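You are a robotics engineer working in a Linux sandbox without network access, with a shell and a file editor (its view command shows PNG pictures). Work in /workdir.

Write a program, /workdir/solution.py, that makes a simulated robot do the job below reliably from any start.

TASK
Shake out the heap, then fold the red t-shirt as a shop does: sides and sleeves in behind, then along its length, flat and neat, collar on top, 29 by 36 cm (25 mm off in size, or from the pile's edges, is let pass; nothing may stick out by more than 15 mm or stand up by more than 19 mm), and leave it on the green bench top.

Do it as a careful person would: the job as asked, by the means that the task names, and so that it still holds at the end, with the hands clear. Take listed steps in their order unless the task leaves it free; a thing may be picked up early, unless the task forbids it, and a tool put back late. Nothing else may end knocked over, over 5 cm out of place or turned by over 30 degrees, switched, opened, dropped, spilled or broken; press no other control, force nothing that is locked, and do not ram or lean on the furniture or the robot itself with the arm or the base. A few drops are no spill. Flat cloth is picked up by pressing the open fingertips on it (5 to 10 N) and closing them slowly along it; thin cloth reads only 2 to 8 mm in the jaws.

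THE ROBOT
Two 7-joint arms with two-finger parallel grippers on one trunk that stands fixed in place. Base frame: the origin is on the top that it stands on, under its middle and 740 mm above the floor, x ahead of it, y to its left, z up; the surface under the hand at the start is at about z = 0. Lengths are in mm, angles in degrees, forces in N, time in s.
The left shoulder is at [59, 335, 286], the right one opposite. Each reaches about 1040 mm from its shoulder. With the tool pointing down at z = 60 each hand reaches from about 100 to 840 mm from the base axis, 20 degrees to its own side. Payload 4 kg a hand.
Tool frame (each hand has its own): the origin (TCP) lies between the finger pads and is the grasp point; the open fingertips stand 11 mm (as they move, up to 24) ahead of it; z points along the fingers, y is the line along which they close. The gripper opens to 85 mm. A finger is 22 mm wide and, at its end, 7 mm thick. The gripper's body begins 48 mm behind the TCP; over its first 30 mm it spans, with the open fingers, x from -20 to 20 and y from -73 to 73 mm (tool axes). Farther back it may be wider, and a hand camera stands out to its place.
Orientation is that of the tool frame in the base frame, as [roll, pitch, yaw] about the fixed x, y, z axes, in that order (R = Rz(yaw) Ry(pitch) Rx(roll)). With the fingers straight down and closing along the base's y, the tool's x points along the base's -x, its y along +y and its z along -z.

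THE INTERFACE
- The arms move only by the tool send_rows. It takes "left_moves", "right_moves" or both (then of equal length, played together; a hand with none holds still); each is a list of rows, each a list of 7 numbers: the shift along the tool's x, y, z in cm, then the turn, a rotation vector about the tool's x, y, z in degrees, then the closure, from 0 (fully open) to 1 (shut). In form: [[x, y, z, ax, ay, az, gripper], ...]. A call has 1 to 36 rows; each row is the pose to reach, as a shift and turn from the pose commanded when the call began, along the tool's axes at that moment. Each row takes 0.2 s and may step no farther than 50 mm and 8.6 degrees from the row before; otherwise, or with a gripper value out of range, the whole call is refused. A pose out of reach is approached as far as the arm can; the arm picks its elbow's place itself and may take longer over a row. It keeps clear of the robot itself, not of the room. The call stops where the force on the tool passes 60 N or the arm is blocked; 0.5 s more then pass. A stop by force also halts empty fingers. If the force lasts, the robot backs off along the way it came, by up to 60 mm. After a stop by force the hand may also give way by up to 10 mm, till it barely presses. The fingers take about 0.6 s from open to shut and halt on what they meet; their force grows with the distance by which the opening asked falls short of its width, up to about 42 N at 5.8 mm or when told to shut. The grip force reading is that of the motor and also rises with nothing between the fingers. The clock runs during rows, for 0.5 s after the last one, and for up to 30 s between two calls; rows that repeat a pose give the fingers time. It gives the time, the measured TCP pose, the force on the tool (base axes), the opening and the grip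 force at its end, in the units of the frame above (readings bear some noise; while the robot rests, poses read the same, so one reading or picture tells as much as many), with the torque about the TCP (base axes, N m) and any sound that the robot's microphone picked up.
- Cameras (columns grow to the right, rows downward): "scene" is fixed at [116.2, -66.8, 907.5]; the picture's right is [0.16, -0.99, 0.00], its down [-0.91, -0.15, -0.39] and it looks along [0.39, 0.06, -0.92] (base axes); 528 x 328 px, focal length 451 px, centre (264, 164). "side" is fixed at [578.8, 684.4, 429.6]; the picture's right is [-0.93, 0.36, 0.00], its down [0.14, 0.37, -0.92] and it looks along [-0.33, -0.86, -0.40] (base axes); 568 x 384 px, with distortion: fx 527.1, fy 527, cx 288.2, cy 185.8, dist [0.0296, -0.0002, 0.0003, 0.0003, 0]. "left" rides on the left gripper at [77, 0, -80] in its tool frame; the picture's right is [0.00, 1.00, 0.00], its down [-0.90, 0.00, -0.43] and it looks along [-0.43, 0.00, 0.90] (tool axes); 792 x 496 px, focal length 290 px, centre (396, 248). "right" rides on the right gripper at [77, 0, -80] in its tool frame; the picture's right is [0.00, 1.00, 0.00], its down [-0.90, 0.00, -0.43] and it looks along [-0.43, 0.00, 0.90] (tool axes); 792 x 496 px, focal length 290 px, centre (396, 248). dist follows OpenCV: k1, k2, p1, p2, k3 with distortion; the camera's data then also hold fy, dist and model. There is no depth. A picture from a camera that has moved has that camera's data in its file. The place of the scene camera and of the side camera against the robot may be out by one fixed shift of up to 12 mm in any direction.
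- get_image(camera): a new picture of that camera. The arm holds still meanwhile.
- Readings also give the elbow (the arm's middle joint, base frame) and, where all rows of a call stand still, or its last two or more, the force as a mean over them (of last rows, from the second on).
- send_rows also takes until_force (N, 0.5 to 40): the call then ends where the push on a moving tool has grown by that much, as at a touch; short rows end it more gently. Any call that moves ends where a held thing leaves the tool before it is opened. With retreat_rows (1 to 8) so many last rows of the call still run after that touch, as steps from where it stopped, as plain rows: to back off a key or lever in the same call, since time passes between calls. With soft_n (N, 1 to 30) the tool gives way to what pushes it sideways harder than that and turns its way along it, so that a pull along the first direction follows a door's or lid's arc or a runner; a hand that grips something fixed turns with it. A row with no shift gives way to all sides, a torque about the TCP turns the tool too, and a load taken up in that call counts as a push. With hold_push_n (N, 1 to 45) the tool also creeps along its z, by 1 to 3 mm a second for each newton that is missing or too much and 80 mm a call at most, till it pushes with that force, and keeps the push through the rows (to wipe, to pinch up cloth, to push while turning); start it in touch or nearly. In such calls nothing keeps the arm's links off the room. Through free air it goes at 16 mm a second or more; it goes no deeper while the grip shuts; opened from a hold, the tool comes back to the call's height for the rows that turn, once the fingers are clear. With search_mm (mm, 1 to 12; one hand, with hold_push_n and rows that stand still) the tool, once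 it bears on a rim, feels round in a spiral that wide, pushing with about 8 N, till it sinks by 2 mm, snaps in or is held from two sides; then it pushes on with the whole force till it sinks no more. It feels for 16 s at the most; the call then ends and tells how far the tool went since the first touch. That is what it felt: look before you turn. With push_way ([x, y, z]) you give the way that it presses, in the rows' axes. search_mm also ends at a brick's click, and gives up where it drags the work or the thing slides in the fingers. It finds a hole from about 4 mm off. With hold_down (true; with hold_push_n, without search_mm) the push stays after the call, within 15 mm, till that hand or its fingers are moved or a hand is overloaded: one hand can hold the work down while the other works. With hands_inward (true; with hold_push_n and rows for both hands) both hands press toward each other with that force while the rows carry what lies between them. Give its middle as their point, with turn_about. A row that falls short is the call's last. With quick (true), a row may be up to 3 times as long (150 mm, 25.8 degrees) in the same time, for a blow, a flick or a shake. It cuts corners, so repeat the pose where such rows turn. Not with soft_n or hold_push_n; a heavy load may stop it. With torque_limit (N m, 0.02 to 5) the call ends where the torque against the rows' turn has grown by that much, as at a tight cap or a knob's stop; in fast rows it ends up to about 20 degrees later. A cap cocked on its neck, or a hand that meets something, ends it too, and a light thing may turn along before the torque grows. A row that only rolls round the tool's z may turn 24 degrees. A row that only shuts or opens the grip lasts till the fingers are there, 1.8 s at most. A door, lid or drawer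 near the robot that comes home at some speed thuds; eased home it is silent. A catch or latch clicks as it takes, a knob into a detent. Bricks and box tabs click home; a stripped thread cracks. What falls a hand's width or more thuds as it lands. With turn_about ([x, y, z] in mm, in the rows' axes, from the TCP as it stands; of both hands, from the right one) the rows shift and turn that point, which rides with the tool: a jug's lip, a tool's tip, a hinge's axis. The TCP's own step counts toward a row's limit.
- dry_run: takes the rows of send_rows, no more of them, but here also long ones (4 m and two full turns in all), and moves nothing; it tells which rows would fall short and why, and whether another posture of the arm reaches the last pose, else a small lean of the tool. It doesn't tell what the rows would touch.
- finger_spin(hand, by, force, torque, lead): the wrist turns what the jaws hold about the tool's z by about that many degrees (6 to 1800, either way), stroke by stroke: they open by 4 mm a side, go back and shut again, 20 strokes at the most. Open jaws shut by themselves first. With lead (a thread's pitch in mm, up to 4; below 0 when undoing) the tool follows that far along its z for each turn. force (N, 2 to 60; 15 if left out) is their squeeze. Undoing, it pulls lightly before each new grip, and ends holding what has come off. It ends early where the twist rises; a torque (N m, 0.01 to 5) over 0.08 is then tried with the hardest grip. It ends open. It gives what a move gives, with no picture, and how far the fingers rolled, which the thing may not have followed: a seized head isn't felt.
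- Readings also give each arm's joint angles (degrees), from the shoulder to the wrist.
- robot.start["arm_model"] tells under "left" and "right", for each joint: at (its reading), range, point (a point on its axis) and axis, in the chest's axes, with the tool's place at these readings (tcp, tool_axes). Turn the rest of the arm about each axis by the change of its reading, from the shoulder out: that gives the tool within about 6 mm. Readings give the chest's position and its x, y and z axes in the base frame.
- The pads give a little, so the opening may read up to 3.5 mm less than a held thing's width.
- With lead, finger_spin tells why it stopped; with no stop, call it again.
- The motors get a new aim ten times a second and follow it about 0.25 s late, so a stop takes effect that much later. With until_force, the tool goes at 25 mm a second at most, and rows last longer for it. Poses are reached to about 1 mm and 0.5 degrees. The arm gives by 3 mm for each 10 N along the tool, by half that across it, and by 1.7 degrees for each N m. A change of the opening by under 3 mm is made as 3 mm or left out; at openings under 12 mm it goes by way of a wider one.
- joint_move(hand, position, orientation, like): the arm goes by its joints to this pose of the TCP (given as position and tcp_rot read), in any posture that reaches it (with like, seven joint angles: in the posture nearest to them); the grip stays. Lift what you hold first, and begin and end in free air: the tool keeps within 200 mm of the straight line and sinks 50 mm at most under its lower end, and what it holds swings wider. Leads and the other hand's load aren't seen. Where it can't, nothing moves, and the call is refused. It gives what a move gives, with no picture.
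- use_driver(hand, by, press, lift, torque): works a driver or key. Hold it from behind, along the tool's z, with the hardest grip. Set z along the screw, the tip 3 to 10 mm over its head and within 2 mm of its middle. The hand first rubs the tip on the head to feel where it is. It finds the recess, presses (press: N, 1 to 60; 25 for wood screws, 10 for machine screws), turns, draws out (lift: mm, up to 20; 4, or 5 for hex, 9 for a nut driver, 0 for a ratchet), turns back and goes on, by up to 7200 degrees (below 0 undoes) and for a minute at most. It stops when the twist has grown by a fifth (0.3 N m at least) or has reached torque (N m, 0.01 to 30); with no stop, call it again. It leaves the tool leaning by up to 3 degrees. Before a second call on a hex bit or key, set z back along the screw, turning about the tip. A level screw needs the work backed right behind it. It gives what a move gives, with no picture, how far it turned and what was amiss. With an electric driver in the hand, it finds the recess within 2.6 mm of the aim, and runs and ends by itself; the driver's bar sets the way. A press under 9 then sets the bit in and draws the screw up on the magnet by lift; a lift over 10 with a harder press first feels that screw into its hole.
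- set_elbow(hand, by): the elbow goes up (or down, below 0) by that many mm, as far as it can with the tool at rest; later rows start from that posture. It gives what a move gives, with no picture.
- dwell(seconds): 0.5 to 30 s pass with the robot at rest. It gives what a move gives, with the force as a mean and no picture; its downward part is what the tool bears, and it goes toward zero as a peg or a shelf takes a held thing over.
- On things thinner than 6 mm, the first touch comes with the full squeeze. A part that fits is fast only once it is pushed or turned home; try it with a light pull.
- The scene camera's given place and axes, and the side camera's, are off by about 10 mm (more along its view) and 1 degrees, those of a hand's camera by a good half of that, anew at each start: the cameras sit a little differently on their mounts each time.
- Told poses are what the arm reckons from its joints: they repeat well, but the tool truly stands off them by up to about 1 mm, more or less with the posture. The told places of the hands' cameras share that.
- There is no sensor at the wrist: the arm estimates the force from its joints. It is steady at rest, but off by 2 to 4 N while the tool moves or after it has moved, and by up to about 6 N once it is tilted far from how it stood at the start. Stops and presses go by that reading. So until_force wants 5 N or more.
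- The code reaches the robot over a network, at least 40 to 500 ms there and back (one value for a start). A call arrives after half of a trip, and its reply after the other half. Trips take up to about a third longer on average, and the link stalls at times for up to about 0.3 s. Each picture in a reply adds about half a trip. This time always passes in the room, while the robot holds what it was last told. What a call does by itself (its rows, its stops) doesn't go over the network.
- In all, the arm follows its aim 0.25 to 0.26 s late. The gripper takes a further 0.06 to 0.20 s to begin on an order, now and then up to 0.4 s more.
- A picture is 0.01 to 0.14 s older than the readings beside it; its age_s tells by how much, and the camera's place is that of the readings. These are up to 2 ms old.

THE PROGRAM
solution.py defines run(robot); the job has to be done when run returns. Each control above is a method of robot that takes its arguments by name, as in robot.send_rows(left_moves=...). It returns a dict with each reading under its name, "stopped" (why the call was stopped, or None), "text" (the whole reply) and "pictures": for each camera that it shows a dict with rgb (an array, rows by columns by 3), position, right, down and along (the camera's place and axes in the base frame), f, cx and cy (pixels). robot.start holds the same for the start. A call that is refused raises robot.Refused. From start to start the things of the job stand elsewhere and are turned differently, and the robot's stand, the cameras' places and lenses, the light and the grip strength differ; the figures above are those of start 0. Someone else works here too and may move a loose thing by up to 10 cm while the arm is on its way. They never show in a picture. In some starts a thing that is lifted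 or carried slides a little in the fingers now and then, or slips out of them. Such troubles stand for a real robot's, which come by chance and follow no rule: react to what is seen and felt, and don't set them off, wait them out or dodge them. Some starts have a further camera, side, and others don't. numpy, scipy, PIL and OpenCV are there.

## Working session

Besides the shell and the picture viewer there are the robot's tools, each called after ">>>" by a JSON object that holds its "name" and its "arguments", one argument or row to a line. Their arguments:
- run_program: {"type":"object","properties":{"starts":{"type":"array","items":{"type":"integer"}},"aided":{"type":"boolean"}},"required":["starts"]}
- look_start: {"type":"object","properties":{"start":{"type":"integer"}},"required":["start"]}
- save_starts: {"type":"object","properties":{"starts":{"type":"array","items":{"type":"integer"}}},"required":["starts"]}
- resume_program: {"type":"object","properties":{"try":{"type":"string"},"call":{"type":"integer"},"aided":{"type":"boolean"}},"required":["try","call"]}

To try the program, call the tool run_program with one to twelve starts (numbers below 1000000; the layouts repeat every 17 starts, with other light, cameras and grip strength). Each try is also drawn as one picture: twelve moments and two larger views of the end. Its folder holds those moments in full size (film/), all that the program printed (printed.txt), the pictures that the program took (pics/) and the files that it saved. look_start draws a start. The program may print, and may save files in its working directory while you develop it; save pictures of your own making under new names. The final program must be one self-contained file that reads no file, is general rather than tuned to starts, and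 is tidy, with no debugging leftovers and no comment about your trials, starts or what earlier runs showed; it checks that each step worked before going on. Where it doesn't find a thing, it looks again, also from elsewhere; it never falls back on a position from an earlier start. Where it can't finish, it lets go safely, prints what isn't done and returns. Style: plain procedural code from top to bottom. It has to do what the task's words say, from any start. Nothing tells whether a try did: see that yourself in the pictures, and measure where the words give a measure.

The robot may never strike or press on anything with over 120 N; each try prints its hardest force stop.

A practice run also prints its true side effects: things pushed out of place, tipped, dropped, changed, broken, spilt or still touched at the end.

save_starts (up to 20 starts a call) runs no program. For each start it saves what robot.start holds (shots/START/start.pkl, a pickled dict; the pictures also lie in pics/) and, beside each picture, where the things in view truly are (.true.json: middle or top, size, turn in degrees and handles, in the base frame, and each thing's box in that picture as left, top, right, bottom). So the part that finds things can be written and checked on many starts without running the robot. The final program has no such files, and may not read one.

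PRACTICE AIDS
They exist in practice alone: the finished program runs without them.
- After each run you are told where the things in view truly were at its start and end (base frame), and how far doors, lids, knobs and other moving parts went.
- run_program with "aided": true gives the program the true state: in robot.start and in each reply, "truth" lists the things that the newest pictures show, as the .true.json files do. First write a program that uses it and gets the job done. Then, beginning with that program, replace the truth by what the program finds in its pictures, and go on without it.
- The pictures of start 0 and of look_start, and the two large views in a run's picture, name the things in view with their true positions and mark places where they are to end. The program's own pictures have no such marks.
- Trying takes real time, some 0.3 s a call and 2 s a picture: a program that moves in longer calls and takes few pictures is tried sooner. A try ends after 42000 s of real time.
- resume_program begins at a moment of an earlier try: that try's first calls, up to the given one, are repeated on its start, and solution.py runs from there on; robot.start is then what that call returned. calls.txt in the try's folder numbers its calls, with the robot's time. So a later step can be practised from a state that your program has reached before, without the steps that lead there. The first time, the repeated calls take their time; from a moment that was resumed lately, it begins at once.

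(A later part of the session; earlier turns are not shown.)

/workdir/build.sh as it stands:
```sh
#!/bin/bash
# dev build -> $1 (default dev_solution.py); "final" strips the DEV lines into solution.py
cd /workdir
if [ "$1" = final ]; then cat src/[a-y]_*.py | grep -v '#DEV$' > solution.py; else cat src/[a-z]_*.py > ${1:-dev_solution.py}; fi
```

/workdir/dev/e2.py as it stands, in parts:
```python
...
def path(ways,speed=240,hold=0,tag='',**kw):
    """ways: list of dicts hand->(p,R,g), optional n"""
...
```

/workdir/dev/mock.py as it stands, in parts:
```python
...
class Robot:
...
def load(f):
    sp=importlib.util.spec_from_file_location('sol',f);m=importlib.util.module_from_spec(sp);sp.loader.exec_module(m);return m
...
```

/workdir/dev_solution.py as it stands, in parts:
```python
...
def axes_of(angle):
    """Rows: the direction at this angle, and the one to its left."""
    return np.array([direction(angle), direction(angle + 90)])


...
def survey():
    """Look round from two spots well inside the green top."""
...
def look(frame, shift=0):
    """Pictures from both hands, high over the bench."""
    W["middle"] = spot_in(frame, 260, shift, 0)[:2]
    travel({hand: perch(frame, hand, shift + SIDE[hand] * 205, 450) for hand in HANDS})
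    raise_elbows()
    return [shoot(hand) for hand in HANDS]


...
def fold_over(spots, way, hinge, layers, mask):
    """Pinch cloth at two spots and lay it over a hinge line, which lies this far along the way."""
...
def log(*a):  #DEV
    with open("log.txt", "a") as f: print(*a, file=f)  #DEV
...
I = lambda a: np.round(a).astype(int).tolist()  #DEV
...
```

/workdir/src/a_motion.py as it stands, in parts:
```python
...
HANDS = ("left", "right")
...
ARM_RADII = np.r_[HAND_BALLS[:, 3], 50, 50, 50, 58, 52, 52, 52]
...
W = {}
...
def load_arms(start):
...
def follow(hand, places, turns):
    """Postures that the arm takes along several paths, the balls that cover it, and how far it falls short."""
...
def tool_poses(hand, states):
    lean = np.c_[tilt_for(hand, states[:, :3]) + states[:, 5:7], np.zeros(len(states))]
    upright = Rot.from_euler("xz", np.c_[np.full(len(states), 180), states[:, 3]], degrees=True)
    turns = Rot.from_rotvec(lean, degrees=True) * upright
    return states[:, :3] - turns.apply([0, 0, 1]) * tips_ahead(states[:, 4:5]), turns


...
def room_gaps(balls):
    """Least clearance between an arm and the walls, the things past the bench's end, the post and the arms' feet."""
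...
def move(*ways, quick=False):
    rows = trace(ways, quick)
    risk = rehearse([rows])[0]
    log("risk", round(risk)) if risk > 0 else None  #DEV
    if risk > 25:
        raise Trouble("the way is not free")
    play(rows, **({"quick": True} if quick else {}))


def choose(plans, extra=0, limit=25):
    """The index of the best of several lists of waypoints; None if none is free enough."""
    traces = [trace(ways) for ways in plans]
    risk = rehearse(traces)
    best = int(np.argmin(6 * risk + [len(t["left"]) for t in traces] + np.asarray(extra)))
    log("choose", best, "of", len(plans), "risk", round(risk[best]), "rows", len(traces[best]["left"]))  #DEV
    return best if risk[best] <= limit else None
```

View /workdir/v/a.png

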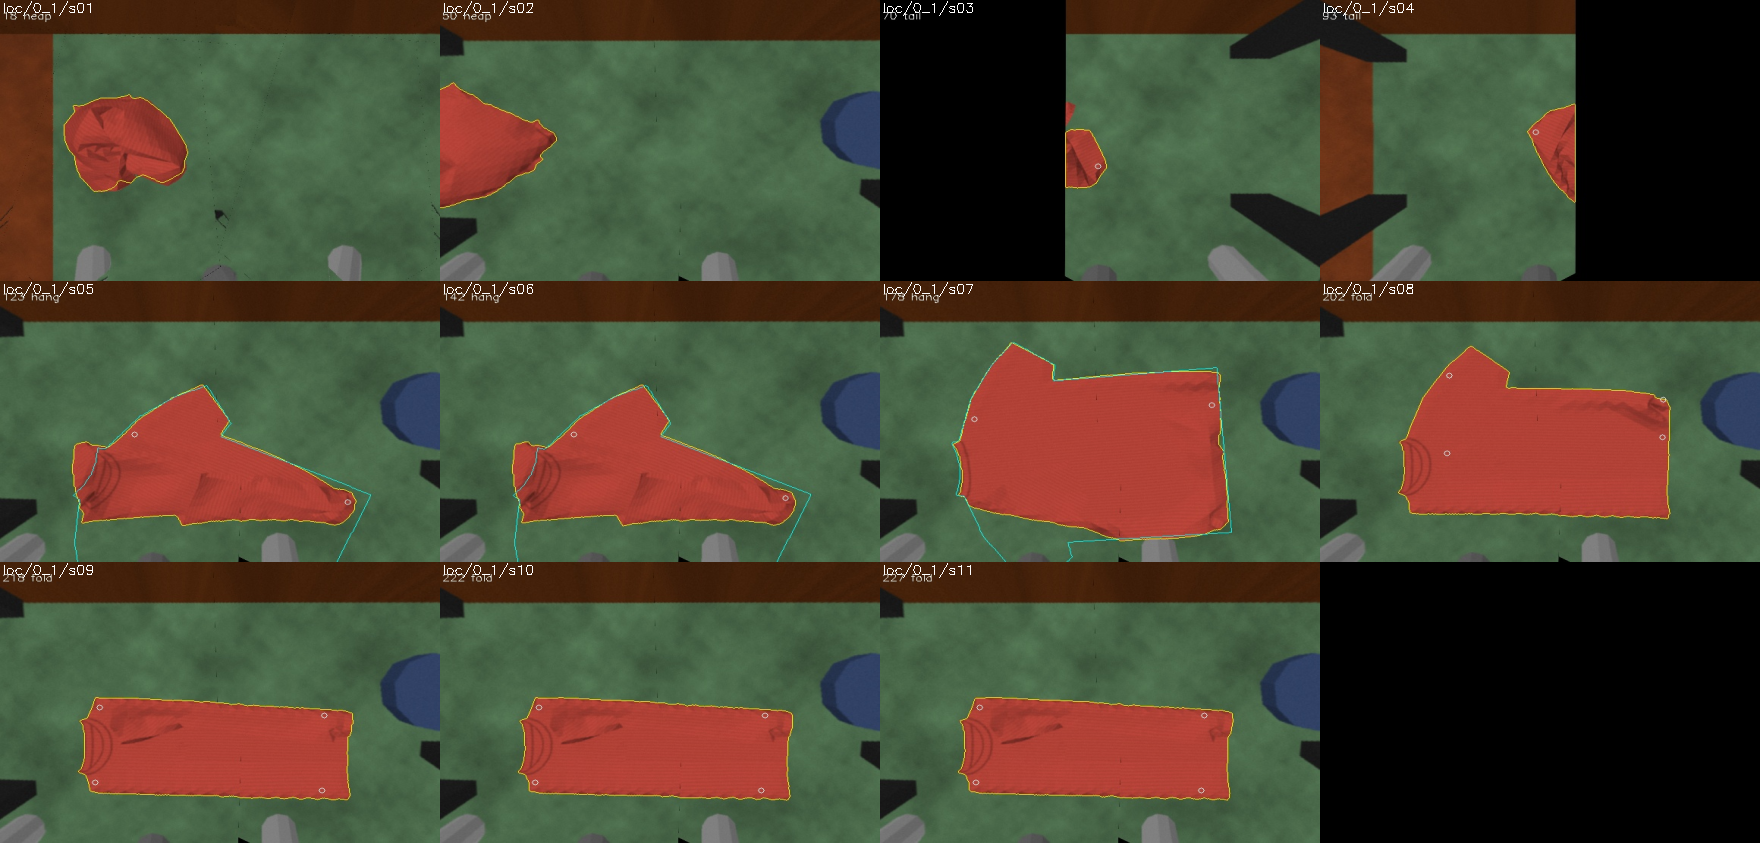

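```bash
cd /workdir && cat >> src/z_dev.py <<'E'
def why(rows):  #DEV
    out, body = [], {}  #DEV
    for h in HANDS:  #DEV
        p, t = tool_poses(h, rows[h]); q, b, s = [a[0] for a in follow(h, p[None], t.as_matrix()[None])]; lo, hi = W["arm"][h]["limits"]; m = np.minimum(q - lo, hi - q); g = room_gaps(b); body[h] = b  #DEV
        if s.max() > 4: k = s.argmax(); out.append(f"{h} short {s[k]:.0f} row {k} at {I(rows[h][k])} q {I(q[k])}")  #DEV
        if m.min() < 4: k = m.min(1).argmin(); out.append(f"{h} joint {m[k].argmin() + 1} {m.min():.0f} row {k} at {I(rows[h][k])}")  #DEV
        if g.min() < 14: k = g.argmin(); out.append(f"{h} room {g[k]:.0f} row {k} at {I(rows[h][k])}")  #DEV
    a = np.linalg.norm(body["left"][:, :, None] - body["right"][:, None], axis=-1) - ARM_RADII[:, None] - ARM_RADII  #DEV
    if a.min() < 16: k = np.unravel_index(a.argmin(), a.shape); out.append(f"arms {a.min():.0f} row/balls {I(k)} at {I(rows['left'][k[0]])} {I(rows['right'][k[0]])}")  #DEV
    return "; ".join(out)  #DEV
E
python3 - <<'E'
p='/workdir/src/a_motion.py';s=open(p).read()
s=s.replace('log("risk", round(risk)) if','log("risk", round(risk), why(rows)) if')
s=s.replace('"rows", len(traces[best]["left"]))','"rows", len(traces[best]["left"]), why(traces[best]) if risk[best] else "")')
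open(p,'w').write(s)
E
./build.sh; cat > dev/t7.py <<'E'
# last fold feasibility for a strip at a given place
import sys,os,itertools;sys.path.insert(0,'/workdir/dev')
from mock import *
os.chdir('/workdir/loc/t');os.system('rm -f log.txt');m=load('/workdir/dev_solution.py');W=m.W
r=Robot(0,0);W.update(robot=r,reply=r.start,cast={},fix={});m.load_arms(r.start);m.survey()
m.show=lambda *a:0;W['pictures']=0
class Stop(Exception):pass
mv=m.move
def stop(*a,**k):raise Stop
for x0,y0 in ((150,-170),(180,-170),(210,-170),(180,-100),(180,-230),(240,0)):
  fr=dict(origin=np.array([x0,y0]),angle=0,axes=np.eye(2));m.move=mv;m.look(fr);m.move=stop
  for c in (1,-1):
    m.log('#####',x0,y0,c);m.outline_of=lambda a:0
    try:m.fold_over([np.array([x0+b,y0+c*300.]) for b in(30,260)],np.array([0,-c*1.]),-c*y0,4,None)
    except (Stop,m.Trouble):pass
os.system('grep -A2 "#####" log.txt | grep -v "^--" | cut -c1-330')
E
python3 dev/t7.py
```

```text
##### 150 -170 1
choose 5 of 8 risk 26 rows 50 arms -10 row/balls [34, 10, 10] at [410, -333, 110, -180, 42, 0, 0] [180, -333, 110, 0, 42, 0, 0]
choose 135 of 216 risk 26 rows 50 arms -10 row/balls [34, 10, 10] at [410, -333, 110, -180, 42, 0, 0] [180, -333, 110, 0, 42, 0, 0]
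##### 150 -170 -1
choose 1 of 8 risk 430 rows 49 left short 269 row 12 at [198, -433, 135, -173, 45, 18, 0] q [82, 73, -57, 2, 92, 117, 102]; left joint 6 0 row 7 at [288, -251, 257, -141, 61, 11, 0]; left room -64 row 21 at [180, -319, 126, -180, 42, 9, 0]; arms -67 row/balls [12, 10, 16] at [198, -433, 135, -173, 45, 18, 0] [419, -463, 135, 7, 
choose 204 of 216 risk 191 rows 50 left short 89 row 8 at [417, -296, 227, -31, 57, 19, -8] q [71, 65, 47, 2, -34, 117, -29]; left joint 6 0 row 5 at [421, -184, 302, -51, 66, 12, -5]; arms -86 row/balls [31, 13, 9] at [410, -78, 171, 0, 42, 0, 0] [180, -78, 171, 0, 42, 0, 0]
##### 180 -170 1
choose 4 of 8 risk 0 rows 50 arms 16 row/balls [10, 1, 4] at [437, 105, 201, -24, 53, 0, 0] [295, -5, 201, 24, 53, 0, 0]
choose 108 of 216 risk 0 rows 50 arms 16 row/balls [10, 1, 4] at [437, 105, 201, -24, 53, 0, 0] [295, -5, 201, 24, 53, 0, 0]
##### 180 -170 -1
choose 6 of 8 risk 468 rows 49 left short 399 row 16 at [440, -470, 0, -180, 42, 31, 0] q [80, 84, -55, 2, 87, 117, 175]; left joint 6 0 row 4 at [433, -138, 334, -121, 70, 11, 0]; left room 9 row 17 at [440, -439, 26, -180, 42, 28, 0]; right joint 4 1 row 16 at [210, -470, 0, 0, 42, -8, 0]; arms -44 row/balls [17, 9, 9] at [440
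choose 195 of 216 risk 211 rows 49 left short 109 row 8 at [437, -297, 226, -31, 57, 20, -8] q [71, 65, 53, 2, -40, 117, -28]; left joint 4 0 row 5 at [434, -186, 301, -51, 66, 13, -5]; right joint 4 1 row 16 at [210, -470, 0, 0, 42, -8, 0]; arms -83 row/balls [31, 13, 9] at [440, -55, 151, 0, 42, 0, 0] [210, -55, 151, 0, 42, 0,
##### 210 -170 1
choose 4 of 8 risk 0 rows 50 arms 16 row/balls [10, 1, 4] at [459, 105, 201, -24, 53, 0, 0] [317, -5, 201, 24, 53, 0, 0]
choose 108 of 216 risk 0 rows 50 arms 16 row/balls [10, 1, 4] at [459, 105, 201, -24, 53, 0, 0] [317, -5, 201, 24, 53, 0, 0]
##### 210 -170 -1
choose 7 of 8 risk 302 rows 49 left short 208 row 10 at [462, -366, 180, -18, 51, 26, 0] q [72, 65, 44, 2, -39, 117, -45]; left joint 6 0 row 4 at [444, -143, 330, -58, 70, 12, 0]; right joint 4 3 row 16 at [240, -470, 0, 0, 42, -5, 0]; arms -77 row/balls [31, 13, 9] at [470, -55, 151, 0, 42, 0, 0] [240, -55, 151, 0, 42, 0, 0]
choose 196 of 216 risk 216 rows 62 left short 122 row 8 at [456, -300, 225, -30, 57, 22, -8] q [70, 65, 50, 2, -36, 117, -28]; left joint 4 0 row 5 at [448, -189, 299, -50, 66, 15, -5]; right joint 4 3 row 29 at [240, -470, 0, 0, 42, -5, 0]; arms -77 row/balls [44, 13, 9] at [470, -55, 151, 0, 42, 0, 0] [240, -55, 151, 0, 42, 0,
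##### 180 -100 1
choose 5 of 8 risk 25 rows 50 arms -9 row/balls [37, 10, 10] at [440, -331, 51, -180, 42, 0, 0] [210, -331, 51, 0, 42, 0, 0]
choose 135 of 216 risk 25 rows 50 arms -9 row/balls [37, 10, 10] at [440, -331, 51, -180, 42, 0, 0] [210, -331, 51, 0, 42, 0, 0]
##### 180 -100 -1
choose 3 of 8 risk 71 rows 49 left short 12 row 13 at [210, -400, 110, 0, 42, 8, 0] q [79, 77, -6, 2, 8, 98, -79]; left joint 4 0 row 12 at [228, -364, 134, -6, 45, 7, 0]; arms -43 row/balls [13, 10, 16] at [210, -400, 110, 0, 42, 8, 0] [440, -400, 110, 0, 42, 0, 0]
choose 87 of 216 risk 49 rows 49 left short 12 row 13 at [210, -400, 110, 0, 42, 8, 0] q [79, 77, -6, 2, 8, 98, -79]; left joint 4 0 row 12 at [228, -364, 134, -6, 45, 7, 0]; arms -22 row/balls [13, 10, 16] at [210, -400, 110, 0, 42, 8, 0] [440, -400, 110, 0, 42, 0, -12]
##### 180 -230 1
choose 4 of 8 risk 22 rows 50 left room 2 row 47 at [440, -569, 17, 0, 42, 0, 0]; arms 6 row/balls [10, 1, 4] at [421, 45, 201, -24, 53, 0, 0] [293, -65, 201, 24, 53, 0, 0]
choose 126 of 216 risk 12 rows 50 left room 2 row 47 at [440, -569, 17, 0, 42, 0, 0]
##### 180 -230 -1
choose 6 of 8 risk 341 rows 49 left short 263 row 10 at [425, -420, 184, -160, 51, 33, 0] q [74, 65, 64, 2, -71, 117, 83]; left joint 6 0 row 3 at [389, -160, 359, -114, 73, 11, 0]; right joint 4 3 row 15 at [210, -530, 37, 0, 42, -3, 0]; arms -61 row/balls [33, 13, 9] at [440, -68, 111, -180, 42, 0, 0] [210, -68, 111, 0, 42, 0,
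choose 171 of 216 risk 339 rows 49 left short 261 row 10 at [425, -419, 185, -160, 51, 33, 0] q [74, 65, 64, 2, -71, 117, 83]; left joint 6 0 row 3 at [388, -159, 360, -114, 74, 11, 0]; arms -61 row/balls [33, 13, 9] at [440, -68, 111, -180, 42, 0, 0] [210, -68, 111, 0, 42, 0, 0]
##### 240 0 1
choose 7 of 8 risk 8 rows 49 arms 8 row/balls [13, 16, 10] at [500, 300, 110, -180, 42, 0, 0] [270, 300, 110, 180, 42, 0, 0]
choose 213 of 216 risk 0 rows 49 
##### 240 0 -1
choose 0 of 8 risk 4 rows 49 left joint 7 0 row 48 at [270, 349, 110, -180, 42, 0, 0]
choose 93 of 216 risk 0 rows 49 
```

```bash
cd /workdir && cat > dev/t7.py <<'E'
# last fold feasibility for a strip at a given place
import sys,os,itertools;sys.path.insert(0,'/workdir/dev')
from mock import *
os.chdir('/workdir/loc/t');m=load('/workdir/dev_solution.py');W=m.W;L=[];m.log=lambda *a:L.append(a)
r=Robot(0,0);r.c.x[:,0]+=3000;W.update(robot=r,reply=r.start,cast={},fix={});m.load_arms(r.start);m.survey();W['bench'].update(wall=738,left=900,right=-900)
m.show=lambda *a:0;W['pictures']=0;m.outline_of=lambda a:0
class Stop(Exception):pass
mv=m.move
def stop(*a,**k):raise Stop
ang=float(sys.argv[1]);A=m.axes_of(ang)
ys=(-200,-150,-100,-50,0,50,100,150,200)
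print('collar right, angle',ang,'y:',ys)
for x0 in (160,185,210,235):
  out=[]
  for y0 in ys:
    o=np.array([x0,y0]);fr=dict(origin=o,angle=ang,axes=A);m.move=mv;m.look(fr);m.move=stop;c=-1
    try:m.fold_over([o+np.array([b,c*300.])@A for b in(30,260)],-c*A[1],-c*o@A[1],4,None)
    except (Stop,m.Trouble):pass
    out.append(f"{L[-1][5]:4d} {' '.join(L[-1][-1].split()[:2])[:10]:10s}")
  print(x0,*out,flush=True)
E
(timeout 560 python3 dev/t7.py 0 > loc/o1.txt 2>&1 & timeout 560 python3 dev/t7.py 12 > loc/o2.txt 2>&1; wait; cat loc/o1.txt loc/o2.txt)
```

```text
collar right, angle 0.0 y: (-200, -150, -100, -50, 0, 50, 100, 150, 200)
160  275 left short  177 left short   62 left short   36 arms -20     50 arms -34     50 arms -34     40 arms -24     24 arms -8       0           
185  232 left short  180 left short   48 left short   30 arms -14     31 arms -15     31 arms -15     21 arms -5       4 arms 12       2 right room
210  227 left short  163 left short   48 left short   12 arms 4       12 arms 4       10 arms 6        1 arms 15       0               6 right room
235  272 left short  165 left short   60 left short   16 arms -0       4 left joint    4 arms 12       0               0               9 right room
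collar right, angle 12.0 y: (-200, -150, -100, -50, 0, 50, 100, 150, 200)
160  332 left short  194 left short   51 left short   96 left joint  114 left joint  104 left joint   93 arms -77     80 arms -64     47 right room
185  340 left short  168 left short   84 left short   85 right room   98 arms -82     89 arms -73     76 arms -60     57 arms -41     29 right room
210  398 left short  175 left short  106 left short   77 left short   82 arms -66     78 arms -62     63 arms -47     38 arms -22     11 right room
235  312 left short  191 left short   86 left short   43 left short   42 right room   43 arms -27     44 arms -28     17 arms -1      14 right room
```

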